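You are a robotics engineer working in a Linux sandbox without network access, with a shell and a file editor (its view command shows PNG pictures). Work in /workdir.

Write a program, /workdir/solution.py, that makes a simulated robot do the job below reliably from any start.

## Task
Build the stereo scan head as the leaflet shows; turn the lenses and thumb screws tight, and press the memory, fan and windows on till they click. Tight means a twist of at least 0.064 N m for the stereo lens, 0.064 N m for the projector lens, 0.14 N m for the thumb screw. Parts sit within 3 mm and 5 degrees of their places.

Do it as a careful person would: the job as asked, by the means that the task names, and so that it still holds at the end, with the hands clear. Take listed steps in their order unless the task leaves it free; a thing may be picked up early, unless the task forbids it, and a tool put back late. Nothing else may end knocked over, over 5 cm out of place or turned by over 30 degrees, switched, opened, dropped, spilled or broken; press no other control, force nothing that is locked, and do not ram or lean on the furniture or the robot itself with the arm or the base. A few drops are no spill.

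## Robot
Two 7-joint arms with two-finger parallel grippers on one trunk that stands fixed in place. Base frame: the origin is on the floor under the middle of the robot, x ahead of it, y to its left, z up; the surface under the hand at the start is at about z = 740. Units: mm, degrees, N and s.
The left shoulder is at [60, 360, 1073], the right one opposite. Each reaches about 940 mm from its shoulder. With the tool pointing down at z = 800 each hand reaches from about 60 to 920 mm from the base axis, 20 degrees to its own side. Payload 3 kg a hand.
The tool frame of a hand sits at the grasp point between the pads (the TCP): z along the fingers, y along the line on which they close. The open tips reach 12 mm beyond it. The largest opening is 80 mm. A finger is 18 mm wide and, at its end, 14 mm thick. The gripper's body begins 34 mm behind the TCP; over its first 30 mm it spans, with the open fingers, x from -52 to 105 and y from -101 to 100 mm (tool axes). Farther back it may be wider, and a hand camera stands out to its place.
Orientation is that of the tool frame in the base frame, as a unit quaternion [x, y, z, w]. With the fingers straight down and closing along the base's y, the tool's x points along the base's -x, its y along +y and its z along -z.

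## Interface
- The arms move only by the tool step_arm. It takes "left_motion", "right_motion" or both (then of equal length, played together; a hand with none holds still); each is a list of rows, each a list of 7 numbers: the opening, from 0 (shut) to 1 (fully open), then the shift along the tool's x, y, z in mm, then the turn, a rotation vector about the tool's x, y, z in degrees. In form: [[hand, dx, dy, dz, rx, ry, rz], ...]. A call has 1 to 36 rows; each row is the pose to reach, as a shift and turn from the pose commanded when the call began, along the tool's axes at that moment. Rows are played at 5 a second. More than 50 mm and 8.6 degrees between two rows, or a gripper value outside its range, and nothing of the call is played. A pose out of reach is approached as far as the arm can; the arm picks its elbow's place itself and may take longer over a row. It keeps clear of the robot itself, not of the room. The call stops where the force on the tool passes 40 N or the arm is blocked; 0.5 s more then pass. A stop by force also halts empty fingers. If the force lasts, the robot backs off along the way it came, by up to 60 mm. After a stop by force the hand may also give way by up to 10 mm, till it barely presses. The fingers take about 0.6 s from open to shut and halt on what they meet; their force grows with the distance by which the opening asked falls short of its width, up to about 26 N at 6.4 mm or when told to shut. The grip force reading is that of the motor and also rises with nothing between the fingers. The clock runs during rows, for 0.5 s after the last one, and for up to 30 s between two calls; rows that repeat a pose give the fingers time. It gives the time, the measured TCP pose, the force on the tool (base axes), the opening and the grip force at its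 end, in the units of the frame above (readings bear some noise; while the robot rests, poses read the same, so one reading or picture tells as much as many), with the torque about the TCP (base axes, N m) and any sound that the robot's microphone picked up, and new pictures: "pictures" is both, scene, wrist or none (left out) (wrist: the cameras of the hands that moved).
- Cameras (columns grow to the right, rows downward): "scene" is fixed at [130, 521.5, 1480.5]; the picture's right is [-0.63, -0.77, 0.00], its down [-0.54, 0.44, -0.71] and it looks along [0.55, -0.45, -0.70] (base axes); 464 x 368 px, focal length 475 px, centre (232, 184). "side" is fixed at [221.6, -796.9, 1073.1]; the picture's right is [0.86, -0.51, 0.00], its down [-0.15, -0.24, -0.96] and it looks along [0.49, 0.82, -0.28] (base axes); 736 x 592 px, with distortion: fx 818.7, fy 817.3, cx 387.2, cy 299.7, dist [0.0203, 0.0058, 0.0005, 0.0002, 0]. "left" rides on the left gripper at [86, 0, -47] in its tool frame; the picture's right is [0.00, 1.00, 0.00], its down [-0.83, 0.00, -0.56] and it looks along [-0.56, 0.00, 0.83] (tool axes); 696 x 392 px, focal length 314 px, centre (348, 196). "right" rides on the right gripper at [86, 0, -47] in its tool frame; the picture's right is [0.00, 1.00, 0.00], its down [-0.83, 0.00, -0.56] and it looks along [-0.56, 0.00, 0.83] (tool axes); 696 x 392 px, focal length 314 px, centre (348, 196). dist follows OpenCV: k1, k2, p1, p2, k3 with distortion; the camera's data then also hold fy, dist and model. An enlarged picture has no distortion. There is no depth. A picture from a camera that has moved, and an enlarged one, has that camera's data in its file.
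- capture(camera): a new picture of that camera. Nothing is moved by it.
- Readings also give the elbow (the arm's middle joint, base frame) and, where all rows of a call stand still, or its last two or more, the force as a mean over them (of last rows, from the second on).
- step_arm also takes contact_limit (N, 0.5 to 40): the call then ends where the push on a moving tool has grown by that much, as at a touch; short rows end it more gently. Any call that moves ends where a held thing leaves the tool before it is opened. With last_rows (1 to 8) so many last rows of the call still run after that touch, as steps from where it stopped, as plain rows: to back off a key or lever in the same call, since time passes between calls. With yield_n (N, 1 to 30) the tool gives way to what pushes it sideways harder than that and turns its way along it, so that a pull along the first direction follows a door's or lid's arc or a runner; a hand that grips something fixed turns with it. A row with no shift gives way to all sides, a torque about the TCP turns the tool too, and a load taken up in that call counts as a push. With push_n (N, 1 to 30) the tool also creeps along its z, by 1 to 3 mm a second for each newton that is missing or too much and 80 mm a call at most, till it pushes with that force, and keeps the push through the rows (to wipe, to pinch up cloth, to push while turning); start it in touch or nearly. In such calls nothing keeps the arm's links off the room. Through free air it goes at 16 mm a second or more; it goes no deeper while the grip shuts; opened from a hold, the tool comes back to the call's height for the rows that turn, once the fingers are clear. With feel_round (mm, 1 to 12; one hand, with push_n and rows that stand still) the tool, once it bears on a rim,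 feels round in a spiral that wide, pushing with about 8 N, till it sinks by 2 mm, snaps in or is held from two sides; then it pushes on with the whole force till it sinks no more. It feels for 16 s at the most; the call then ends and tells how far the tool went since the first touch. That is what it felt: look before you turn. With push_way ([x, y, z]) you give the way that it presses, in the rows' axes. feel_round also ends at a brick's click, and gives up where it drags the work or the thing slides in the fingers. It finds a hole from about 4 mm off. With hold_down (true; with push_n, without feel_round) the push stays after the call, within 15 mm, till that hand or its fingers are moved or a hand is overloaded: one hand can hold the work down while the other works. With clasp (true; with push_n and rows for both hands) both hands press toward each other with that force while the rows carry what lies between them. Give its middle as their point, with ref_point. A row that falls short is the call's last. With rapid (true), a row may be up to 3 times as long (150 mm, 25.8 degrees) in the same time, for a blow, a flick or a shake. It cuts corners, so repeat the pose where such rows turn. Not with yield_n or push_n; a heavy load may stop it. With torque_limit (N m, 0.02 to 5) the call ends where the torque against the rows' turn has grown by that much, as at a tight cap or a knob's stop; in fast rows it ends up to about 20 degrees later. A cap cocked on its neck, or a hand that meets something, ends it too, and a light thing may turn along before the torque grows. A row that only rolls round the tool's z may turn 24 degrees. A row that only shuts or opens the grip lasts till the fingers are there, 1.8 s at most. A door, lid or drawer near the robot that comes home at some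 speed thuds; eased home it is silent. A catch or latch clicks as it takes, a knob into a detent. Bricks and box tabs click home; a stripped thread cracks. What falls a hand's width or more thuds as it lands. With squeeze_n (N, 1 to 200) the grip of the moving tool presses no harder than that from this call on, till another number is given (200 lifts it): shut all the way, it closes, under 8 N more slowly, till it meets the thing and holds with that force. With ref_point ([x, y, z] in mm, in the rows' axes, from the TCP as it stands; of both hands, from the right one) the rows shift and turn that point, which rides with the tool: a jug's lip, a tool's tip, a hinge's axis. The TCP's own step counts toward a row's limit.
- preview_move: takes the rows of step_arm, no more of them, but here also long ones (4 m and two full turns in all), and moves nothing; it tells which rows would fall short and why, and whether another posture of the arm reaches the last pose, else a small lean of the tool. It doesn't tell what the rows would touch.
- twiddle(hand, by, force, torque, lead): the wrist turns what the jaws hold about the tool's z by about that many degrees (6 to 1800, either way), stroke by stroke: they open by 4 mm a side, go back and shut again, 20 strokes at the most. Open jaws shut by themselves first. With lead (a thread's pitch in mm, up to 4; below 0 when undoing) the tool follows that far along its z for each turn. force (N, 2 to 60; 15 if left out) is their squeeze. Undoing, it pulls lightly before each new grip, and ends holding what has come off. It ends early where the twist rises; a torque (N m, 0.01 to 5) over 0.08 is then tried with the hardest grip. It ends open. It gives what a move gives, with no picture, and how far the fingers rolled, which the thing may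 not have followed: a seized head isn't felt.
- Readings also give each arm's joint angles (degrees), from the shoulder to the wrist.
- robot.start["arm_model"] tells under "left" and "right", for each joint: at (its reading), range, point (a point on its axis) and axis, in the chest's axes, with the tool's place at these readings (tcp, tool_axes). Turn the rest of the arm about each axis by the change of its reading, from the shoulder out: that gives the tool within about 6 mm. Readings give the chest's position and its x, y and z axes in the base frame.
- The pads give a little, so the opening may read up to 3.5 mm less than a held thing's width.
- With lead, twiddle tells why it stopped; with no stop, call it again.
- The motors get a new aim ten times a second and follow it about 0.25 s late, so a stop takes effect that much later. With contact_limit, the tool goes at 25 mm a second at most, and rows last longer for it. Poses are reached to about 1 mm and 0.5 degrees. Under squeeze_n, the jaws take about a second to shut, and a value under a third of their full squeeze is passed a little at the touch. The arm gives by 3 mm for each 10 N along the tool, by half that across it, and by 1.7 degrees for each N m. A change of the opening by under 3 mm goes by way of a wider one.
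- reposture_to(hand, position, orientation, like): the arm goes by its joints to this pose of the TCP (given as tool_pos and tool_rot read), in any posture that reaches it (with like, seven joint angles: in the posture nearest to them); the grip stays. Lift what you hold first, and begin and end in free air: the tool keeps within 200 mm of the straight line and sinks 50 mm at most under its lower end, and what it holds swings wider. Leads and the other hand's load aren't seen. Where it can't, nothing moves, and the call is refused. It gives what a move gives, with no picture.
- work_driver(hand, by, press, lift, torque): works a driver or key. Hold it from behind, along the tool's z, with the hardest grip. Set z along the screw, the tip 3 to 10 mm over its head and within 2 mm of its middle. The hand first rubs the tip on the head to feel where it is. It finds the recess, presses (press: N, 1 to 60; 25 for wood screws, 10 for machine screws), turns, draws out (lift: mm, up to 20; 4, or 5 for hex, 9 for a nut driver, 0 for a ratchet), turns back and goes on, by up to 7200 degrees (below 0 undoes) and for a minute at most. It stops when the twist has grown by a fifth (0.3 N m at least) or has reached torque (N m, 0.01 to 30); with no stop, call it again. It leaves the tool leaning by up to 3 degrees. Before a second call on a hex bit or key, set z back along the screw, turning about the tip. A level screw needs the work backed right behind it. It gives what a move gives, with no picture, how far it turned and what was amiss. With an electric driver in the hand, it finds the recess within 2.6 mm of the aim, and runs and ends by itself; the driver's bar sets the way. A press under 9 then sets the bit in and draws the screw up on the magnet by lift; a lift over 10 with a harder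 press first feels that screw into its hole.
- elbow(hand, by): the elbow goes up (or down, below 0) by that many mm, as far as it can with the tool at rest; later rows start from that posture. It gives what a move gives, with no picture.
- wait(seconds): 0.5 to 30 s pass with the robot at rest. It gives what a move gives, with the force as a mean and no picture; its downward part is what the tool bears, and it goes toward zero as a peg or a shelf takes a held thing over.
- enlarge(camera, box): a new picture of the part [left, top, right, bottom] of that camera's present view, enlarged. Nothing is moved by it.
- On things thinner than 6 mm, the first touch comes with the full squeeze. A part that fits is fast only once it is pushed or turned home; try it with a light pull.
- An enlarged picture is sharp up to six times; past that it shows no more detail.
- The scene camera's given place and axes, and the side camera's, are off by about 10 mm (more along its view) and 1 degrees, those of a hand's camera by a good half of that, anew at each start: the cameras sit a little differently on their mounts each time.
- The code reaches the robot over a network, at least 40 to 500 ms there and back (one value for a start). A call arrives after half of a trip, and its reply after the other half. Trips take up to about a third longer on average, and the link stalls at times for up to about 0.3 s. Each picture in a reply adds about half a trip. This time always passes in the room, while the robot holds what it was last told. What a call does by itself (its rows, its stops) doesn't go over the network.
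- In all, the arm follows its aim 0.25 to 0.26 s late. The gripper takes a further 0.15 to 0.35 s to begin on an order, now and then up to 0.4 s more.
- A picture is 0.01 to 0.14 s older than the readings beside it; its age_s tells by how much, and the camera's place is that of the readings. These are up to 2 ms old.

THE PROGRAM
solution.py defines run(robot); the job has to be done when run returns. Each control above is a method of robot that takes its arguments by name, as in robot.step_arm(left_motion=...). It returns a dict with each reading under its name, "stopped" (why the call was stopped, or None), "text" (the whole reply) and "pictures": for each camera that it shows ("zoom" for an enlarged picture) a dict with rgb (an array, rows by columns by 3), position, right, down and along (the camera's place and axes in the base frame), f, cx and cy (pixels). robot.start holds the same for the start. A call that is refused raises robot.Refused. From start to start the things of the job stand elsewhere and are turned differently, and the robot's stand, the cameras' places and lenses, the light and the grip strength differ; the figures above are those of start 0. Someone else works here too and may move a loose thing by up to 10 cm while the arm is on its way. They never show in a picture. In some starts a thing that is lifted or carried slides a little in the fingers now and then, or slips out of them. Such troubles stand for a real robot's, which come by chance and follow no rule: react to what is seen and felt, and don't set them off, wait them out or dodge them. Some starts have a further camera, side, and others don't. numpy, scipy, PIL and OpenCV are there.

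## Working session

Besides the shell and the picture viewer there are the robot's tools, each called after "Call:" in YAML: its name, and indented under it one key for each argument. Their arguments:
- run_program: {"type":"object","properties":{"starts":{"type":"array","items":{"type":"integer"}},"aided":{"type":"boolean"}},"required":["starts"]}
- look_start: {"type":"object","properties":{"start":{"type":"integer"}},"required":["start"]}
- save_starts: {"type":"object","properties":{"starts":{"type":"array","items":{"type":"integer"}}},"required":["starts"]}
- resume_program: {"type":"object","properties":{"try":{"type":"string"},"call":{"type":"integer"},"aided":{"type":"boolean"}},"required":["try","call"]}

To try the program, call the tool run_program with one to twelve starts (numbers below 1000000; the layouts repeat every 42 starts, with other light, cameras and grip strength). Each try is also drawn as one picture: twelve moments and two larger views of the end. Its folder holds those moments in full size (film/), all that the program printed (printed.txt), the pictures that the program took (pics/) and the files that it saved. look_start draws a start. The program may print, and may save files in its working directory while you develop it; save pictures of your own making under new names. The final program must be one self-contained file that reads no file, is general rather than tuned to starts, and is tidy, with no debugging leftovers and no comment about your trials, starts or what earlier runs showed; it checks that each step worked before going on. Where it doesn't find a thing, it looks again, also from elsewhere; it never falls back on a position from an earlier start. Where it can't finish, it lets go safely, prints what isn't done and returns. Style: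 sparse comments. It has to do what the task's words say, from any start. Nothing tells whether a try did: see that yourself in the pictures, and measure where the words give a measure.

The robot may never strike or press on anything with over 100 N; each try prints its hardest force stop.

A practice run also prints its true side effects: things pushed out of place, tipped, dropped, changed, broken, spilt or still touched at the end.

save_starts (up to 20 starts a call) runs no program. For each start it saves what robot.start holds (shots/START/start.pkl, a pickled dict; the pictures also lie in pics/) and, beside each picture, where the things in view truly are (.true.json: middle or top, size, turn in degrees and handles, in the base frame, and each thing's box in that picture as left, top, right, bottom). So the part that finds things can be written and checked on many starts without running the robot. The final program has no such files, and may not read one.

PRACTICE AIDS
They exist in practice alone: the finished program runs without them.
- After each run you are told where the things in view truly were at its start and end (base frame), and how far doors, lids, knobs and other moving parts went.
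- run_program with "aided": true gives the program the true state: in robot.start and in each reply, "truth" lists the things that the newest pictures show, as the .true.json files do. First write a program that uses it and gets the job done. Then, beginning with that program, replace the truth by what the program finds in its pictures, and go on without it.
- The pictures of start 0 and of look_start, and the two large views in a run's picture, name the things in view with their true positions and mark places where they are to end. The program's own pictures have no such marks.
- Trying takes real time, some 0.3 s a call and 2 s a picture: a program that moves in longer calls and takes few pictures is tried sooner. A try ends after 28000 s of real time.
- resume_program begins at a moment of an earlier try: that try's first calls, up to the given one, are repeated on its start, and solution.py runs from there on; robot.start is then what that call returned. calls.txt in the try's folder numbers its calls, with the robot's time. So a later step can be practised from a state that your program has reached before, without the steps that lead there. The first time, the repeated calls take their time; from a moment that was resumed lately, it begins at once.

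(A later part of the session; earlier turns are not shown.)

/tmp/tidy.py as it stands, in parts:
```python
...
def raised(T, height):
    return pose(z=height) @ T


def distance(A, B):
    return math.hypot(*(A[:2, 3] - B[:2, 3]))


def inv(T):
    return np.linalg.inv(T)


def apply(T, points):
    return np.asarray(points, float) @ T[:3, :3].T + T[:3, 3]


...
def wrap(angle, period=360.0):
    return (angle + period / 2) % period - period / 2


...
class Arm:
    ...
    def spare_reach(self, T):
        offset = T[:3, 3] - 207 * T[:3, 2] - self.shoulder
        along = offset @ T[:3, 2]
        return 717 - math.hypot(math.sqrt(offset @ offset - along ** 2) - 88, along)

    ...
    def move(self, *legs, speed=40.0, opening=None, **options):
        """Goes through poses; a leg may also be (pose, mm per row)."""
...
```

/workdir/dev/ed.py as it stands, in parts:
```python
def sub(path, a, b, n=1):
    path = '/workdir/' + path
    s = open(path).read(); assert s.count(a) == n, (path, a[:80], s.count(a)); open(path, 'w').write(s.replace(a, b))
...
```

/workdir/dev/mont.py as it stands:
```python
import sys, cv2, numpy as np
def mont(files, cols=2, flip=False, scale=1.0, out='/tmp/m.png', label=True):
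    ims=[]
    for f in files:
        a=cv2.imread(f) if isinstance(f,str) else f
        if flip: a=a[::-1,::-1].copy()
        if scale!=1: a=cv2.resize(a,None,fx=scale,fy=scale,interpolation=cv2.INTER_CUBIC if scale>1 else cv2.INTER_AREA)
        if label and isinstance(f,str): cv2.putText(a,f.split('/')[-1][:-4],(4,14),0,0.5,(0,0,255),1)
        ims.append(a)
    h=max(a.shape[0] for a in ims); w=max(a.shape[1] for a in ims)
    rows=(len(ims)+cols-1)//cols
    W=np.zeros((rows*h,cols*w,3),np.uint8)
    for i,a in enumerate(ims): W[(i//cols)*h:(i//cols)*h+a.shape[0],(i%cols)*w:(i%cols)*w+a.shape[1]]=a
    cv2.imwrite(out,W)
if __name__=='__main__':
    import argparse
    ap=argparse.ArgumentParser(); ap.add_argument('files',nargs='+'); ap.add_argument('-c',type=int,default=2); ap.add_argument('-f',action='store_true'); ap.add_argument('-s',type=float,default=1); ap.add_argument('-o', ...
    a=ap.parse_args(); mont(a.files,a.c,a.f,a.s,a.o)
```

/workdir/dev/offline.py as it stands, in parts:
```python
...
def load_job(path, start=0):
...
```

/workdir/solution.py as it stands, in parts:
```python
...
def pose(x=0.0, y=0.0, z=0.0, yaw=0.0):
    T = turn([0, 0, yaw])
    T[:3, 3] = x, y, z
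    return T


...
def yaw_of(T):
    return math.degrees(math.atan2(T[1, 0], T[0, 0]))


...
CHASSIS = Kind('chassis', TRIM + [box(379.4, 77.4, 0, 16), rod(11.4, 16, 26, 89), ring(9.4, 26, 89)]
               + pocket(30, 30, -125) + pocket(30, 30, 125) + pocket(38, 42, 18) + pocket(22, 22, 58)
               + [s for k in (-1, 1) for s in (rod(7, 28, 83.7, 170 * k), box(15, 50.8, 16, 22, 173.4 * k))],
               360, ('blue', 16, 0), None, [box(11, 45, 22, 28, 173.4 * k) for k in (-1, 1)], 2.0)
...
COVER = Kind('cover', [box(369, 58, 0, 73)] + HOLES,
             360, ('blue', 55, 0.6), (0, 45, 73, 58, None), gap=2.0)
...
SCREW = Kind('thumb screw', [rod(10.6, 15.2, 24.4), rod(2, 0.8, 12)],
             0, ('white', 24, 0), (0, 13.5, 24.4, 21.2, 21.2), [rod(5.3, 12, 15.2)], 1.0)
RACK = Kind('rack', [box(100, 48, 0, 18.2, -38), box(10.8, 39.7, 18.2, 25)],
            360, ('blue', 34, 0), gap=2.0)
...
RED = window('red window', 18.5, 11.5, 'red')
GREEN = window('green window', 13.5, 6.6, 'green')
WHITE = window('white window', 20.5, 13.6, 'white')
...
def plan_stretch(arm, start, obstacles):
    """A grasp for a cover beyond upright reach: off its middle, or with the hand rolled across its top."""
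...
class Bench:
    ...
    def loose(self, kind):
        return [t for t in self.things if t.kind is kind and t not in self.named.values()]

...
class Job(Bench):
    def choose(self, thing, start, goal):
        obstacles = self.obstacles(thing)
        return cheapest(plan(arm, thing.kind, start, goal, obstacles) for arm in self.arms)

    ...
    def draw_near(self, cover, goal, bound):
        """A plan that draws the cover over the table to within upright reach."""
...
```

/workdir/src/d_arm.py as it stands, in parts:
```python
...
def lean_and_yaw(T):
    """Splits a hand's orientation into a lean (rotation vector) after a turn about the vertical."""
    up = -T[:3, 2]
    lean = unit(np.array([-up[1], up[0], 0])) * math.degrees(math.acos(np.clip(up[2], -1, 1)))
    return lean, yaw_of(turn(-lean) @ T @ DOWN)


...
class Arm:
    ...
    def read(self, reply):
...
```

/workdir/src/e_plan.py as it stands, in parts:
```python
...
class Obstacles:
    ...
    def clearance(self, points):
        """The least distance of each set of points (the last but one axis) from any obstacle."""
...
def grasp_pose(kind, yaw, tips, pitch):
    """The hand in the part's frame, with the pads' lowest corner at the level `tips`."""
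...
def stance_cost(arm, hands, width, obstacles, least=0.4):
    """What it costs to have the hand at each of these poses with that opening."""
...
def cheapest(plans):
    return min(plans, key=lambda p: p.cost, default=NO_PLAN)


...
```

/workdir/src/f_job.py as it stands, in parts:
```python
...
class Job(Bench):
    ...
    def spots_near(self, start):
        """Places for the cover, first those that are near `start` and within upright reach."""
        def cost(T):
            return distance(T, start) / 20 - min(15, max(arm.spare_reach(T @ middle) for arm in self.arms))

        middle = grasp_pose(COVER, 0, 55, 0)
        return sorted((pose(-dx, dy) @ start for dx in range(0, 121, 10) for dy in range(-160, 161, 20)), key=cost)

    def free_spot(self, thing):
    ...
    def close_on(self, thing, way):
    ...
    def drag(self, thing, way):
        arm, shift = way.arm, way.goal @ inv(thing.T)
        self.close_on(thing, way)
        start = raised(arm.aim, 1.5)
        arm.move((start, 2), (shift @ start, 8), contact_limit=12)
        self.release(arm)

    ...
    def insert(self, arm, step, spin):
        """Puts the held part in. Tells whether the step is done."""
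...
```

```bash
cd /workdir && cat src/e_plan.py; cat src/a_head.py
```

```text
# ---------------------------------------------------------------- planning

BODY = np.concatenate([patch(np.linspace(-32, 32, 8), np.linspace(-101, 101, 25), [-34]),
                       patch([-32, 32], np.linspace(-101, 101, 25), [-60]),
                       patch([-52, -42], np.linspace(-32, 32, 8), [-55]), patch([42, 52, 62], [-6, 6], [-52]),
                       patch(np.linspace(70, 102, 5), np.linspace(-20, 20, 5), [-35]),
                       patch([108], [-20, 0, 20], [-58, -75]),
                       patch([-52], [-32, 0, 32], [-90]), patch([-32, 32], np.linspace(-101, 101, 9), [-100])]
                      + [outline(ring(50, z), z, 25)[0][0] for z in (-125, -160)])
WRIST = 65 * unit(patch([-1, 0, 1], [-1, 0, 1], [-0.7]))
PITCHES = sorted(range(-35, 36, 5), key=abs)
STROKE = 120  # degrees that the wrist turns a thread at a time
MARGINS = ((7, 0), (3.5, 1.5), (2, 4))  # room beside each pad before it closes, and what that costs


@functools.lru_cache(None)
def hand_skin(width):
    """Points on the underside of the gripper's body, the camera and the fingers, in the tool frame."""
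    half, parts = width / 2, [BODY]
    for k in (-1, 1):
        parts += [patch([-9, 0, 9], k * (half + np.array([0, 7, 14])), [12, 3]),
                  patch([-10, 0, 10], k * (half + np.array([2, 10, 18])), [-8]),
                  patch([-10.5, 0, 10.5], k * (half + np.array([4, 15, 26])), [-20])]
    return np.concatenate(parts)


def hand_solids(width):
    half = width / 2
    fingers = [s for k in (-1, 1)
               for s in (box(18, 14, -6, 12, 0, k * (half + 7)), box(21, 22, -34, -6, 0, k * (half + 15)))]
    return fingers + [box(64, 202, -100, -34), box(20, 64, -90, -55, -42), box(40, 12, -70, -52, 52),
                      box(38, 40, -75, -35, 89), rod(50, -260, -100)]


class Thing:
    def __init__(self, kind, T):
        self.kind, self.T = kind, T
        self.stood = None  # its last place on the table

    @property
    def stands(self):
        return tilt_of(self.T) < 1

    @property
    def middle(self):
        return apply(self.T, [0, 0, self.kind.height / 2])

    def covers(self, point):
        x, y, _ = apply(inv(self.T), point)
        return any(abs(x - s[1]) < s[3] + 3 and abs(y - s[2]) < s[4] + 3 for s in self.kind.solids)


class Obstacles:
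    """Things, the table and the slanting leaflet. What stands upright counts as solid down to the table.
    `bumps` are poses and openings of a hand on the way to which it has met something."""

    def __init__(self, things, leaflet=None, bumps=()):
        self.leaflet, self.bumps, self.bodies = leaflet, bumps, []
        for thing in things:
            solids, skin = thing.kind.solids, apply(thing.T, thing.kind.skin)
            if tilt_of(thing.T) < 5:
                solids = [(*s[:5], TABLE - 50 - thing.T[2, 3], s[6]) for s in solids]
            self.bodies.append((inv(thing.T), solids, skin.min(0) - [25, 25, np.inf], skin.max(0) + 25))

    def clearance(self, points):
        """The least distance of each set of points (the last but one axis) from any obstacle."""
        least = points[..., 2] - TABLE
        if self.leaflet is not None:
            q = apply(inv(self.leaflet), points)
            least = np.minimum(least, np.maximum(q[..., 2], np.abs(q[..., 0]) - 215) - 4)
        flat, gaps = points.reshape(-1, 3), least.ravel()
        low, high = flat.min(0), flat.max(0)
        for frame, solids, start, end in self.bodies:
            if (low < end).all() and (high > start).all():
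                near = np.flatnonzero(((flat > start) & (flat < end)).all(1))
                gaps[near] = np.minimum(gaps[near], signed_distance(solids, apply(frame, flat[near])))
        return gaps.reshape(least.shape).min(-1)


def grasp_pose(kind, yaw, tips, pitch):
    """The hand in the part's frame, with the pads' lowest corner at the level `tips`."""
    x, _, top = kind.grip[:3]
    middle = (tips + min(top, tips + 18)) / 2
    G = hand_pose((x, 0, middle), yaw, pitch)
    level = tips + 12 * math.cos(math.radians(pitch)) + 9 * abs(math.sin(math.radians(pitch)))
    return G @ pose(z=(level - middle) / G[2, 2])


def backed(H, by):
    """The hand drawn up by so much, without shifting across its pads."""
    return pose(*by * unit([0, 0, 1] - H[2, 1] * H[:3, 1])) @ H


def clears(kind, G):
    """Whether the gripper's body and the camera stay off the part itself."""
    return Obstacles([Thing(kind, pose(z=TABLE))]).clearance(apply(raised(G, TABLE), BODY)) > 3


def grip_width(kind, yaw):
    return kind.grip[3] if yaw % 180 < 45 else kind.grip[4]


def stance_cost(arm, hands, width, obstacles, least=0.4):
    """What it costs to have the hand at each of these poses with that opening."""
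    cost = np.array([abs(arm.wrist_turn(H)) / 150 + 3 / arm.spare_reach(H) if arm.reaches(H) else np.inf
                     for H in hands])
    able = np.isfinite(cost)
    if able.any():
        skin = hand_skin(width)
        points = [np.r_[apply(H, skin), arm.wrist(H) + WRIST] for H in np.array(hands)[able]]
        room = obstacles.clearance(np.array(points))
        cost[able] += np.where(room > least, 8 * np.exp(-room / 2.5), np.inf)
    for B, opening in obstacles.bumps:
        cost += [5 * (abs(width - opening) < 3 and distance(H, B) < 6 and abs(H[:3, 1] @ B[:3, 1]) > 0.98)
                 for H in hands]
    return cost


Plan = collections.namedtuple('Plan', 'cost arm grasp goal width margin handover loose', defaults=(None,) * 7)
NO_PLAN = Plan(np.inf)


def cheapest(plans):
    return min(plans, key=lambda p: p.cost, default=NO_PLAN)


def plan(arm, kind, start, goal, obstacles):
    """The cheapest grasp that serves both at `start` and at `goal`. A round part may end at any yaw."""
    low, top = kind.grip[1:3]
    yaws = [y for y in range(0, 360, 15 if kind.round else 90) if grip_width(kind, y)]
    best = NO_PLAN
    for pitch in PITCHES:
        for tips in np.arange(low, max(top - 6.5, low) + 0.1, 2.0):
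            fixed = abs(pitch) / 6 + max(0, 14 - (top - tips)) ** 2 / 25
            for width in {grip_width(kind, yaw) for yaw in yaws}:
                if fixed >= best.cost:
                    continue
                ways = [grasp_pose(kind, yaw, tips, pitch) for yaw in yaws if grip_width(kind, yaw) == width]
                ways = [G for G in ways if clears(kind, G)]
                put = stance_cost(arm, [goal @ G for G in ways], width + 6, obstacles)
                for margin, penalty in MARGINS:
                    if not ways or fixed + penalty + put.min() >= best.cost:
                        continue
                    take = stance_cost(arm, [start @ G for G in ways], min(width + 2 * margin, 80), obstacles)
                    total = take[:, None] + put + fixed + penalty
                    if kind.period:
                        total[~np.eye(len(ways), dtype=bool)] = np.inf
                    i, j = np.unravel_index(total.argmin(), total.shape)
                    if total[i, j] < best.cost:
                        best = Plan(total[i, j], arm, ways[i], goal @ ways[j] @ inv(ways[i]), width, margin)
    return best


def plan_strokes(arm, kind, T, tips, obstacles):
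    """An upright grasp from which the open fingers can turn by a whole stroke without touching anything."""
    grasps = [grasp_pose(kind, yaw, tips, 0) for yaw in range(0, 360, 15)]
    cost = stance_cost(arm, [T @ G for G in grasps], kind.grip[3] + 16, obstacles)
    cost = np.max([np.roll(cost, k) for k in range(STROKE // 15 + 1)], axis=0)
    return cheapest([NO_PLAN, Plan(cost.min(), arm, grasps[cost.argmin()], T, kind.grip[3], 7)])


def plan_stretch(arm, start, obstacles):
    """A grasp for a cover beyond upright reach: off its middle, or with the hand rolled across its top."""
    best = NO_PLAN
    for u in (0, 30, 60):
        for roll in range(0, 21, 2):
            fixed = u / 40 + roll / 3
            if fixed < best.cost:
                rolled = pose(-arm.sign * u, 0, 63) @ turn([roll, 0, 0]) @ pose(z=-63)
                grasps = [rolled @ grasp_pose(COVER, yaw, tips, pitch)
                          for yaw in (0, 180) for pitch in PITCHES for tips in (52, 56)]
                grasps = [G for G in grasps if clears(COVER, G)]
                cost = stance_cost(arm, [start @ G for G in grasps], 76, obstacles) + fixed
                if cost.min() < best.cost:
                    best = Plan(cost.min(), arm, grasps[cost.argmin()], None, 58 + roll / 5, 8)
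    return best


"""Builds the stereo scan head.

Every thing is found by fitting a 3D edge model to the hand cameras' pictures; the same fit calibrates the
cameras and measures how a part sits in the fingers. Poses are 4x4 matrices, in mm.
"""
import collections
import contextlib
import copy
import functools
import math
import re

import cv2
import numpy as np
from scipy.spatial.transform import Rotation

TABLE = 740.0


# ---------------------------------------------------------------- poses

def unit(v):
    return v / np.maximum(np.linalg.norm(v, axis=-1, keepdims=True), 1e-9)


def turn(rotvec):
    T = np.eye(4)
    T[:3, :3] = Rotation.from_rotvec(rotvec, degrees=True).as_matrix()
    return T


def pose(x=0.0, y=0.0, z=0.0, yaw=0.0):
    T = turn([0, 0, yaw])
    T[:3, 3] = x, y, z
    return T


def raised(T, height):
    return pose(z=height) @ T


def distance(A, B):
    return math.hypot(*(A[:2, 3] - B[:2, 3]))


def inv(T):
    return np.linalg.inv(T)


def apply(T, points):
    return np.asarray(points, float) @ T[:3, :3].T + T[:3, 3]


def rotvec_of(T):
    return Rotation.from_matrix(T[:3, :3]).as_rotvec(degrees=True)


def yaw_of(T):
    return math.degrees(math.atan2(T[1, 0], T[0, 0]))


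def tilt_of(T):
    return math.degrees(math.acos(np.clip(T[2, 2], -1, 1)))


def wrap(angle, period=360.0):
    return (angle + period / 2) % period - period / 2


def upright(T, z):
    return pose(*T[:2, 3], z, yaw_of(T))


def patch(xs, ys, zs):
    return np.stack(np.meshgrid(xs, ys, zs), -1).reshape(-1, 3).astype(float)


def nudge(T, step):
    """T shifted and turned (radians) along its own axes."""
    D = turn(np.degrees(step[3:6]))
    D[:3, 3] = step[:3]
    return T @ D
```

```bash
cd /workdir && cp old/tidy_v1.py solution.py && cat src/d_arm.py; cat > /tmp/cov4.py <<'EOF'
exec(open('/workdir/dev/offline.py').read())
import time
job = load_job(sys.argv[1]); cover, = job.loose(COVER)
print([(t.kind.name, t.T[:2,3].round(), round(yaw_of(t.T))) for t in job.things])
job.things = [t for t in job.things if t.kind in (CHASSIS, COVER, RACK, SCREW, RED, GREEN, WHITE)]
obstacles = job.obstacles(cover)
print('leaflet', job.leaflet)
for arm in job.arms:
    w = plan_stretch(arm, cover.T, obstacles)
    print(arm.side, arm.shoulder, w.cost, None if not w.arm else (w.grasp[:3,3], lean_and_yaw(cover.T @ w.grasp)))
goal = job.named['chassis'].T @ pose(0, 0, 16)
print(job.choose(cover, cover.T, goal).cost)
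t0=time.time()
print(job.draw_near(cover, goal, 6).cost, time.time()-t0)
EOF
python3 /tmp/cov4.py runs/044_start33/ck_036.pkl
```

```text
# ---------------------------------------------------------------- arms

DOWN = turn([0, 180, 0])
CAMERA_AT = np.array([86.0, 0.0, -48.0])
CAMERA_WAY = np.array([-0.563, 0.0, 0.827])


def hand_pose(position, yaw, pitch=0.0):
    """Fingers down. At yaw 0 the camera is on the robot's side; pitch swings the tips away from the camera."""
    return pose(*position, yaw) @ turn([0, -pitch, 0]) @ DOWN


def lean_and_yaw(T):
    """Splits a hand's orientation into a lean (rotation vector) after a turn about the vertical."""
    up = -T[:3, 2]
    lean = unit(np.array([-up[1], up[0], 0])) * math.degrees(math.acos(np.clip(up[2], -1, 1)))
    return lean, yaw_of(turn(-lean) @ T @ DOWN)


def finger_solids(width):
    half = width / 2
    return [s for k in (-1, 1)
            for s in (box(20, 15, -10, 11, 0, k * (half + 7)), box(22, 22, -40, -10, 0, k * (half + 17)))]


class Trouble(Exception):
    pass


class Lost(Trouble):
    """A thing is not where it was thought to be."""


class Missing(Lost):
    """A thing has gone before it was touched."""


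class Stuck(Lost):
    """The thing in the fingers is fast to something."""


class Regrip(Trouble):
    """The held thing has to be set down and taken anew."""


class Arm:
    """Tracks the commanded pose (`aim`), about which the measured one (`at`) scatters, and the thing it holds."""

    def __init__(self, robot, side):
        self.robot, self.side = robot, side
        self.sign = 1 if side == 'left' else -1
        self.shoulder = np.array([60.0, 360.0 * self.sign, 1073.0])
        self.mount = np.zeros(7)
        self.held = self.hold = self.seen = self.held_width = None
        self.clicked = False
        self.read(robot.start)
        self.opening = self.width
        self.resync()

    def read(self, reply):
        self.reply = reply
        self.at = np.eye(4)
        self.at[:3, :3] = Rotation.from_quat(reply[self.side + '_tool_rot']).as_matrix()
        self.at[:3, 3] = reply[self.side + '_tool_pos']
        self.width = reply[self.side + '_width']
        self.force = np.array(reply[self.side + '_wrist_force'], float)
        self.clicked |= 'snap' in reply.get('text', '')
        if self.held:
            self.held.T = self.at @ self.hold

    def resync(self):
        give = self.force @ self.at[:3, :3] * [0.15, 0.15, 0.3] * (np.linalg.norm(self.force) > 2)
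        self.aim, self.doubt = self.at @ pose(*-give), np.array([4.0, 0.1])

    def forearm(self, T):
        """The way that the forearm points with the elbow up, along the tool's axes."""
        x, y, z = T[:3, 3] - 207 * T[:3, 2] - self.shoulder
        span = min(max(math.hypot(x, y, z) - 70, 100), 719)
        dip = math.acos((393 ** 2 + span ** 2 - 327 ** 2) / (786 * span)) - math.atan2(z, math.hypot(x, y)) - 0.21
        return unit(np.array([x, y, -math.hypot(x, y) * math.tan(min(dip, 1.4))])) @ T[:3, :3]

    def wrist_turn(self, T):
        """How far the last joint is from the middle of its range at T, in degrees."""
        x, y, _ = self.forearm(T)
        return wrap(self.sign * math.degrees(math.atan2(-y, -x)) + 48)

    def wrist(self, T):
        return apply(T, [*-88 * unit(self.forearm(T)[:2]), -207])

    def spare_reach(self, T):
        offset = T[:3, 3] - 207 * T[:3, 2] - self.shoulder
        along = offset @ T[:3, 2]
        return 717 - math.hypot(math.sqrt(offset @ offset - along ** 2) - 88, along)

    def reaches(self, T, spare=6):
        return self.spare_reach(T) > spare and abs(self.wrist_turn(T)) < 160 and T[1, 3] * self.sign > -230

    def lifted(self, T, level):
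        """The pose raised to the level, or as near to it as the arm reaches."""
        higher = (raised(T, by) for by in np.arange(level - T[2, 3], 0, -10))
        return next((H for H in higher if self.spare_reach(H) > min(4, self.spare_reach(T))), T)

    def between(self, A, B, speed):
        (lean_a, yaw_a), (lean_b, yaw_b) = lean_and_yaw(A), lean_and_yaw(B)
        spin = self.sign * (self.wrist_turn(B) - self.wrist_turn(A))
        spin += wrap(yaw_b - yaw_a - spin)
        angle = abs(spin) + np.linalg.norm(lean_b - lean_a)
        n = max(1, math.ceil(np.linalg.norm(B[:3, 3] - A[:3, 3]) / speed), math.ceil(angle / 8))
        path = []
        for t in np.arange(1, n + 1) / n:
            T = turn(lean_a + t * (lean_b - lean_a)) @ pose(yaw=yaw_a + t * spin) @ DOWN
            T[:3, 3] = A[:3, 3] + t * (B[:3, 3] - A[:3, 3])
            path.append(T)
        return path

    def play(self, path, opening=None, **options):
        """One call through the poses of `path`. Tells whether it ran to its end."""
        self.opening = self.opening if opening is None else float(np.clip(opening, 0, 80))
        steps = [inv(self.aim) @ T for T in path]
        rows = [[min(1.0, self.opening / 80)] + [float(x) for x in (*D[:3, 3], *rotvec_of(D))] for D in steps]
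        self.read(self.robot.step_arm(**{self.side + '_motion': rows}, **options))
        whole = not self.reply['stopped'] and 'out of reach' not in self.reply['text']
        if self.held and (self.width < 0.3 * self.held_width or 'left the tool' in str(self.reply['stopped'])):
            self.resync()
            name, self.held = self.held.kind.name, None
            raise Lost(f'the {name} has left the fingers')
        error = inv(path[-1]) @ self.at
        if not whole or {'push_n', 'yield_n'} & set(options) or np.linalg.norm(error[:3, 3]) > 9:
            self.resync()
            return whole
        strides = np.linalg.norm(np.diff([self.aim[:3, 3]] + [T[:3, 3] for T in path], axis=0), axis=1)
        self.aim = path[-1].copy()
        if strides.sum() > 0.4 and np.linalg.norm(self.force) < 4.5:
            scatter = np.array([0.45 ** 2 + (0.04 * strides[-5:].max()) ** 2, 0.12 ** 2])
            self.doubt += [strides.sum() ** 2 * math.radians(1) ** 2 * self.doubt[1] + 0.005, 0.0005]
            gain = self.doubt / (self.doubt + scatter)
            self.aim = nudge(self.aim, np.r_[gain[0] * error[:3, 3], gain[1] * np.radians(rotvec_of(error))])
            self.doubt *= 1 - gain
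        return True

    def move(self, *legs, speed=40.0, opening=None, **options):
        """Goes through poses; a leg may also be (pose, mm per row)."""
        path, last = [], self.aim
        for leg in legs:
            goal, stride = leg if isinstance(leg, tuple) else (leg, speed)
            if not np.allclose(goal, last, atol=1e-6):
                path += self.between(last, goal, stride)
            last = goal
        path += [last] * 2
        while path:
            n = 1
            while n < min(36, len(path)) and np.linalg.norm(rotvec_of(inv(self.aim) @ path[n])) < 160:
                n += 1
            if not self.play(path[:n], opening, **options):
                return False
            path = path[n:]
        return True

    def wound(self):
        joints = self.reply[self.side + '_joint angles']
        return abs(joints[0]) > 75 or abs(joints[2]) > 55

    def unwind(self):
        """Back to the elbow-up posture; the hand has to be in free air."""
        position, offset = self.at[:3, 3].tolist(), self.at[:3, 3] - self.shoulder
        orientation = Rotation.from_matrix(self.at[:3, :3]).as_quat().tolist()
        bearing = math.degrees(math.atan2(offset[1], offset[0]))
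        like = [-self.sign * bearing, 0, 0, 120, 0, 60, float(self.wrist_turn(self.at)) - 48]
        with contextlib.suppress(self.robot.Refused):
            self.read(self.robot.reposture_to(hand=self.side, position=position, orientation=orientation, like=like))
            self.resync()

    def home_in(self, goal, within=0.35):
        """Small corrections till the measured place is right, the height aside."""
        for attempt in range(12):
            miss = goal[:3, 3] - self.at[:3, 3]
            if math.hypot(*miss[:2]) < within * (1 + attempt / 10) and abs(miss[2]) < 0.9:
                return
            self.play([raised(goal, 0.5)] + [goal] * 3)

    def grip(self, opening, **options):
        self.play([self.aim] * 3, opening, **options)

    def take(self, thing, hold):
        self.held, self.hold, self.held_width = thing, hold, self.width
        thing.T = self.at @ hold

    def lift(self, by):
        """Straight up with the held thing, unless more than its weight comes along."""
        start = self.aim
        self.move((raised(start, by), 5), contact_limit=10)
        if self.reply['stopped'] or self.force[2] < (-6 if self.held.kind is COVER else -3.2):
            self.move((start, 5), contact_limit=10)
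            raise Stuck(f'the {self.held.kind.name} is stuck')

    def slid(self, drop):
        down = inv(self.at) @ raised(self.at, -drop)
        self.seen = down @ self.seen
        self.take(self.held, down @ self.hold)

    def let_go(self, margin=3.5):
        self.held = None
        self.grip(self.width + 1 + 2 * margin)

    def twiddle(self, by, force, torque, lead):
        """Turns what is between the fingers. Tells the twist at which that has stopped, if it has."""
        self.held = None
        self.read(self.robot.twiddle(hand=self.side, by=by, force=force, torque=torque, lead=lead))
        self.resync()
        self.opening = self.width
        why = self.reply['stopped'] or ''
        felt = re.search(r'at about ([\d.]+) N m', why)
        return torque if 'torque asked for' in why else float(felt[1]) if felt else 0.0

    def press(self, force, rows=8, rock=0.0, **options):
        """Pushes straight down, rocking by so many degrees about the vertical."""
        way, here = [float(x) for x in -self.aim[2, :3]], pose(*self.aim[:3, 3])
        turns = rock * np.sin(2 * np.pi * np.minimum(np.arange(1, rows + 1) / 16, 1))
        path = [here @ pose(yaw=a) @ inv(here) @ self.aim for a in turns]
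        return self.play(path, push_n=force, push_way=way, **options)

    def look(self, target=None, radius=0.0):
        """A picture; enlarged round `target` where that is in view."""
        picture = None
        if target is not None:
            camera = nudge(self.at @ pose(*CAMERA_AT) @ turn([0, -34.25, 0]) @ pose(yaw=90), self.mount)
            x, y, depth = apply(inv(camera), target)
            half = max(radius * 314 / max(depth, 1), 33)
            if half < 170:
                u = np.clip(348 + 314 * x / depth, half * 1.775, 696 - half * 1.775)
                v = np.clip(196 + 314 * y / depth, half, 392 - half)
                frame = [u - half * 1.775, v - half, u + half * 1.775, v + half]
                picture = self.robot.enlarge(camera=self.side, box=[round(float(k)) for k in frame])['pictures']['zoom']
        picture = picture or self.robot.capture(camera=self.side)['pictures'][self.side]
        fingers = self.at, finger_solids(self.width)
        return View(dict(picture, position=apply(self.at, CAMERA_AT)), self.mount, [fingers])


[('chassis', array([704.,  10.]), -96), ('cover', array([846.,   5.]), -79), ('rack', array([849., 257.]), -118), ('memory module', array([849., 257.]), -118), ('thumb screw', array([866., 288.]), -118), ('thumb screw', array([885., 324.]), -118), ('processor board', array([683., 287.]), -64), ('heat sink', array([588., 235.]), -88), ('fan', array([536., 269.]), -114), ('red window', array([562., 419.]), -90), ('red window', array([681., 386.]), -90), ('green window', array([764., 322.]), -90), ('white window', array([865., 389.]), -90), ('pattern projector', array([ 525., -309.]), -74), ('camera module', array([ 569., -231.]), -69), ('camera module', array([ 581., -139.]), -118), ('texture camera', array([ 745.,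 -331.]), -76), ('drying cartridge', array([ 715., -287.]), -90), ('stripe slide', array([ 595., -367.]), -90), ('stereo lens', array([ 654., -260.]), -90), ('stereo lens', array([ 718., -242.]), -90), ('projector lens', array([ 768., -225.]), -90)]
leaflet [[  0.06   0.5   -0.86 952.21]
 [ -1.     0.03  -0.05  -5.48]
 [  0.     0.87   0.5  747.  ]
 [  0.     0.     0.     1.  ]]
left [  60.  360. 1073.] 2.6740750814845144 (array([-64.55,   0.  ,  70.99]), (array([-34.38,  -6.54,   0.  ]), 100.77099578569093))
right [  60. -360. 1073.] 7.977695626730587 (array([30.86, -2.18, 69.  ]), (array([ 13.72, -17.54,   0.  ]), 102.53862105466467))
inf
inf 1.4134480953216553
```

```bash
cd /workdir && cat > /tmp/cov5.py <<'EOF'
exec(open('/workdir/dev/offline.py').read())
import time
job = load_job(sys.argv[1]); cover, = job.loose(COVER)
job.things = [t for t in job.things if t.kind in (CHASSIS, COVER, RACK, SCREW, RED, GREEN, WHITE)]
obstacles = job.obstacles(cover)
goal = job.named['chassis'].T @ pose(0, 0, 16)
way = cheapest(plan_stretch(arm, cover.T, obstacles) for arm in job.arms)
print(COVER.solids, COVER.grip, CHASSIS.solids)
print('now', obstacles.clearance(apply(raised(cover.T, 18), COVER.skin)))
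n=0
for T in job.spots_near(cover.T):
    swept = np.array([apply(raised(cover.T + t * (T - cover.T), 18), COVER.skin) for t in np.linspace(0.2, 1, 9)])
    c = obstacles.clearance(swept)
    if (c > np.linspace(5, 17, 9)).all():
        print(T[:2,3], way.arm.spare_reach(T @ way.grasp), c.min(), stance_cost(way.arm, [T @ way.grasp], 76, obstacles), job.choose(cover, T, goal).cost)
EOF
python3 /tmp/cov5.py runs/044_start33/ck_036.pkl
```

```text
[('box', 0.0, 0.0, 184.5, 29.0, 0, 73)] (0, 45, 73, 58, None) [('rod', -96, -16, 3.75, 3.75, 16, 24.8), ('rod', -96, 16, 3.75, 3.75, 16, 24.8), ('rod', -28, 9, 3.75, 3.75, 16, 24.8), ('rod', -28, -16, 3.75, 3.75, 16, 24.8), ('box', 0.0, 0.0, 189.7, 38.7, 0, 16), ('rod', 89, 0.0, 11.4, 11.4, 16, 26), ('box', -125, 0.0, 18.35, 18.35, 16, 23), ('box', 125, 0.0, 18.35, 18.35, 16, 23), ('box', 18, 0.0, 22.35, 24.35, 16, 23), ('box', 58, 0.0, 14.35, 14.35, 16, 23), ('rod', -170, 0.0, 7, 7, 28, 83.7), ('box', -173.4, 0.0, 7.5, 25.4, 16, 22), ('rod', 170, 0.0, 7, 7, 28, 83.7), ('box', 173.4, 0.0, 7.5, 25.4, 16, 22), ('box', -173.4, 0.0, 5.5, 22.5, 22, 28), ('box', 173.4, 0.0, 5.5, 22.5, 22, 28)]
now 17.999919773876627
[ 826.38 -155.22] -14.71180265323494 17.999919773876627 [inf] 0.6546482383149215
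[ 826.38 -135.22] -6.21786593415834 17.999919773876627 [inf] 2.313389137410526
[ 836.38 -155.22] -23.592283561037334 17.999919773876627 [inf] inf
[ 836.38 -135.22] -15.193736996835241 17.999919773876627 [inf] inf
[ 836.38 -115.22] -7.2073763645456665 17.999919773876627 [inf] inf
[ 846.38 -155.22] -32.499553986098476 17.999919773876627 [inf] inf
[ 846.38 -135.22] -24.194584139080234 17.999919773876627 [inf] inf
[836.38 -95.22] 0.3535970532993815 17.999919773876627 [inf] inf
[ 846.38 -115.22] -16.29929326708998 17.999919773876627 [inf] inf
[836.38 -75.22] 7.476113673771465 17.999919773876627 [inf] inf
[846.38 -95.22] -8.826502359827145 17.999919773876627 [inf] inf
[836.38 -55.22] 14.147319253939145 17.999919773876627 [inf] inf
[846.38 -75.22] -1.788888184292773 17.999919773876627 [inf] inf
[836.38 -35.22] 20.35466452011906 17.999919773876627 [1.2] inf
[846.38 -55.22] 4.801097139924877 17.999919773876627 [inf] inf
[846.38 -35.22] 10.93131198660808 17.999919773876627 [inf] inf
[846.38  24.78] 26.448495872955846 17.999919773876627 [1.14] inf
[846.38 -15.22] 16.590015618909092 17.999919773876627 [1.23] inf
[846.38   4.78] 21.76596202772248 17.999919773876627 [1.17] inf
```

View /workdir/runs/043_start33/film.png

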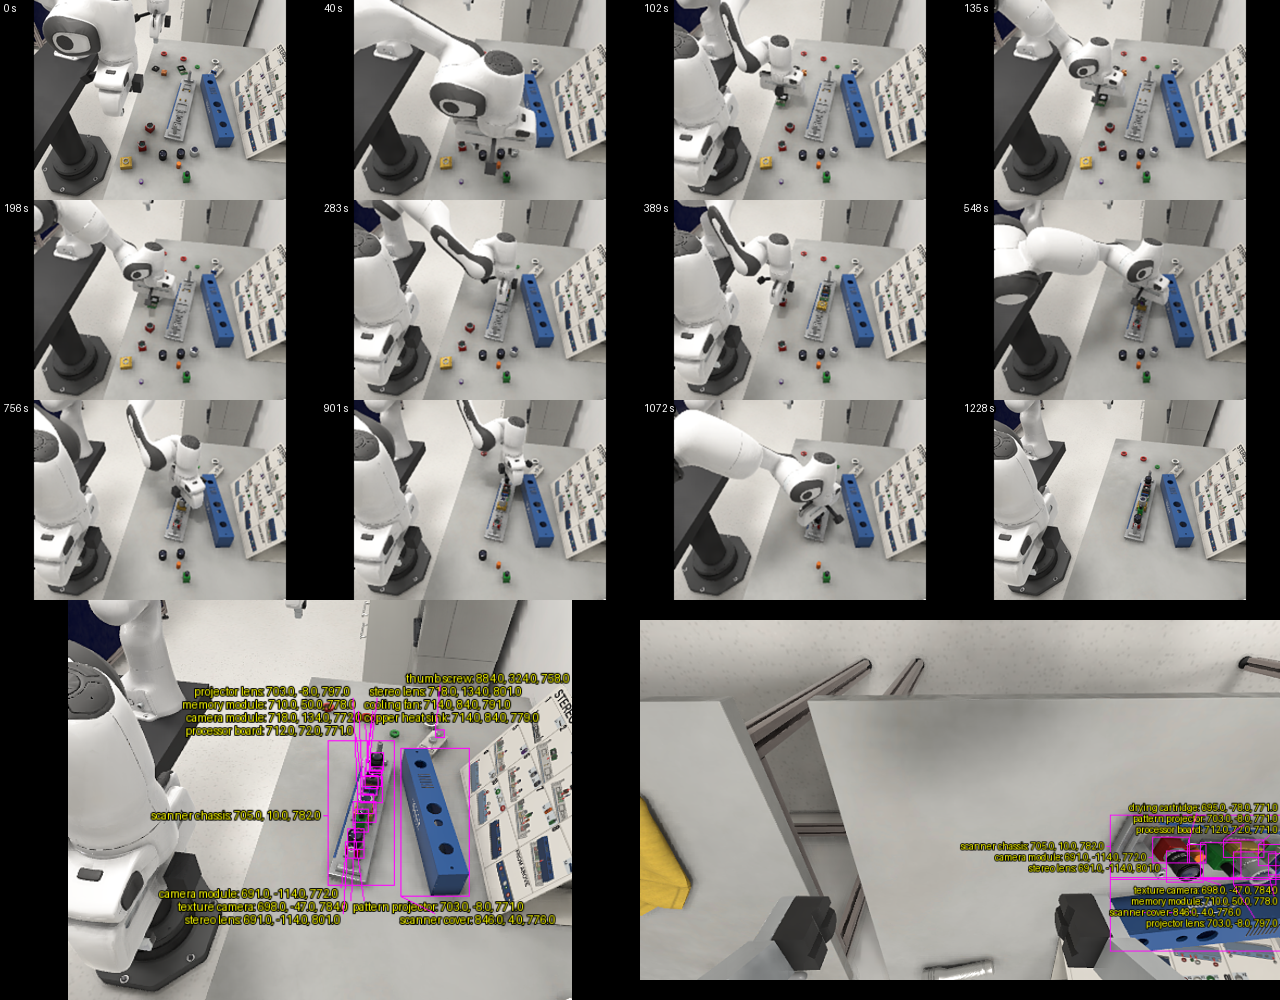

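```bash
cd /workdir && python3 - <<'EOF'
import sys; sys.path.insert(0,'dev')
from ed import sub, cut
sub('src/f_job.py', '''        """Places for the cover, first those that are near `start` and within upright reach."""
        def cost(T):
            return distance(T, start) / 20 - min(15, max(arm.spare_reach(T @ middle) for arm in self.arms))

        middle = grasp_pose(COVER, 0, 55, 0)
        return sorted((pose(-dx, dy) @ start for dx in range(0, 121, 10) for dy in range(-160, 161, 20)), key=cost)
''', '''        """Places for the cover, first those that are like `start` and within upright reach."""
        def cost(T):
            change = distance(T, start) / 20 + abs(yaw_of(inv(start) @ T)) / 10
            return change - min(15, max(arm.spare_reach(T @ middle) for arm in self.arms))

        middle, askew = grasp_pose(COVER, 0, 55, 0), wrap(yaw_of(inv(start) @ self.named['chassis'].T), 180)
        return sorted((pose(-dx, dy) @ start @ pose(yaw=spin) for spin in (0, askew / 2, askew)
                       for dx in range(0, 121, 10) for dy in range(-160, 161, 20)), key=cost)
''')
sub('src/f_job.py', '''            swept = np.array([apply(raised(cover.T + t * (T - cover.T), 18), COVER.skin)
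                              for t in np.linspace(0.2, 1, 9)])
''', '''            swept = np.array([apply(raised(S, 18), COVER.skin) for S in sliding(cover.T, T)])
''')
sub('src/f_job.py', '''        arm, shift = way.arm, way.goal @ inv(thing.T)
        self.close_on(thing, way)
        start = raised(arm.aim, 1.5)
        arm.move((start, 2), (shift @ start, 8), contact_limit=12)
''', '''        arm, shifts = way.arm, [T @ inv(thing.T) for T in sliding(thing.T, way.goal)]
        self.close_on(thing, way)
        start = raised(arm.aim, 1.5)
        arm.move((start, 2), *((shift @ start, 8) for shift in shifts), contact_limit=12)
''')
sub('src/e_plan.py', '''def plan_stretch(arm, start, obstacles):''', '''def sliding(A, B):
    """Nine poses on the way over the table from A to B."""
    return [pose(*t * (B - A)[:2, 3]) @ A @ pose(yaw=t * yaw_of(inv(A) @ B)) for t in np.linspace(0.2, 1, 9)]


def plan_stretch(arm, start, obstacles):''')
EOF
python3 /tmp/cov3.py runs/044_start33/ck_036.pkl; ls -d runs/0{29,31,36,37,38,42,44}_start*/ | wc -l; ls runs/043_start33; cat dev/brief.sh; bash dev/brief.sh 044_start32 | tail -60
```

```text
[('chassis', array([704.,  10.])), ('cover', array([846.,   5.])), ('rack', array([849., 257.])), ('memory module', array([849., 257.])), ('thumb screw', array([866., 288.])), ('thumb screw', array([885., 324.])), ('processor board', array([683., 287.])), ('heat sink', array([588., 235.])), ('fan', array([536., 269.])), ('red window', array([562., 419.])), ('red window', array([681., 386.])), ('green window', array([764., 322.])), ('white window', array([865., 389.])), ('pattern projector', array([ 525., -309.])), ('camera module', array([ 569., -231.])), ('camera module', array([ 581., -139.])), ('texture camera', array([ 745., -331.])), ('drying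 cartridge', array([ 715., -287.])), ('stripe slide', array([ 595., -367.])), ('stereo lens', array([ 654., -260.])), ('stereo lens', array([ 718., -242.])), ('projector lens', array([ 768., -225.]))]
[ 826.38 -155.22  740.  ]
[786.38 -55.22 740.  ]
2.4950064948509156e-05 left 2.6740750814845144 [-64.55   0.    70.99] (array([-34.38,  -6.54,   0.  ]), 100.77099578569093) [786.38 -55.22 740.  ] 2.4950064948509156e-05 0.7762088775634766
71
calls.txt
film
film.png
pics
printed.txt
solution.py
#!/bin/bash
# brief.sh TRY: the log without plain calls
awk '/^   #/{c=$1; if ($0 ~ /stopped|heard: [^s]|short|out of reach/) {sub(/ j=[-0-9,]*/,""); gsub(/  */," "); print substr($0,1,'${2:-210}')}; next} /fit #|^ *File|^    |checkpoint|in hand 0.[6-9]| sag |level/{next} {gsub(/  */," "); gsub(/array/,""); print c, substr($0,1,170)}' /workdir/runs/$1/log.txt | sed -n '/leaflet/,$p' | tail -n +2
#36 board / processor board final left 6.05 [-11.35 0. 16.38] (([10. , -0.25, 0. ]), -91.41617033594252) 7 33.60 None
#37 LOST the processor board is not where it was
#45  place processor board 0.28 [856.65 168.96 742. ]
#51  sighting processor board 0.85 0.95 [867.8 184.58 740.19] 0.32 0.99
#51  picture s052 accepted
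#51 board / processor board relay left 11.06 [ -1.87 -20.31 16.35] (([-11.26, -16.53, 0. ]), -34.27948533289654) 7 55.80 None
#71  sighting processor board 0.85 0.95 [521.37 -0.08 740.36] 0.45 1.00
#71  picture s072 accepted
#71 board / processor board final right 4.74 [-13. -0. 15.] (([ 0., -0., 0.]), 0.24379692038971018) 7 33.60 None
#97  left [0.33 0.16] 0.03 0.85
#97 heat sink / heat sink final left 3.95 [-0. 0. 25.5] (([-0., -0., 0.]), -91.62322399534983) 7 28 None
#118  left [ 0.13 -0.36] 0.01 0.92
#118 memory / memory module relay left 6.52 [ 0. -16.38 28.79] (([ 38.04, -46.4 , 0. ]), -140.65256685964414) 7 3.00 None
 #124 step_arm l 10 {'contact_limit': 8} t=298 p=[919.1 255.9 809.2] F=[ 0. -1. 0.3] M=-0.030 g=0 w=16.6 the left forearm leant on something, up to 31 N | stops so far: 1 | stopped in row 7 (left hand): the arm
#124 LOST the fingers met something at the memory module
#131  place memory module 0.23 [928.87 267.34 772. ]
#137  sighting memory module 0.67 0.77 [928.66 267.19 759.26] 0.40 1.00
#137  picture s138 accepted
#137 memory / memory module relay left 7.08 [ 0. -10.59 29.61] (([ 31.86, -38.53, 0. ]), -140.4133326217605) 3.50 3.00 None
#147  SLID 1.72 0.92
#158  sighting memory module 0.79 0.84 [522.42 -2.26 741.95] 90.02 1.00
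#158  picture s159 accepted
#158 memory / memory module handover right 19.42 [10.8 0. 3.33] (([ 0., -0., 0.]), 129.42487565517865) 7 32.00 None
#162  still there 0.91 0.29
#179  sighting memory module 0.85 0.97 [599.64 -12.29 855.3 ] 66.10 0.82
#179  picture s180 accepted
#179  seen in hand [ 0.71 0.19 -0.75] [-0.86 -1.01 -0.54]
#204  left [-0.36 -0.05] 0.60 0.92
```

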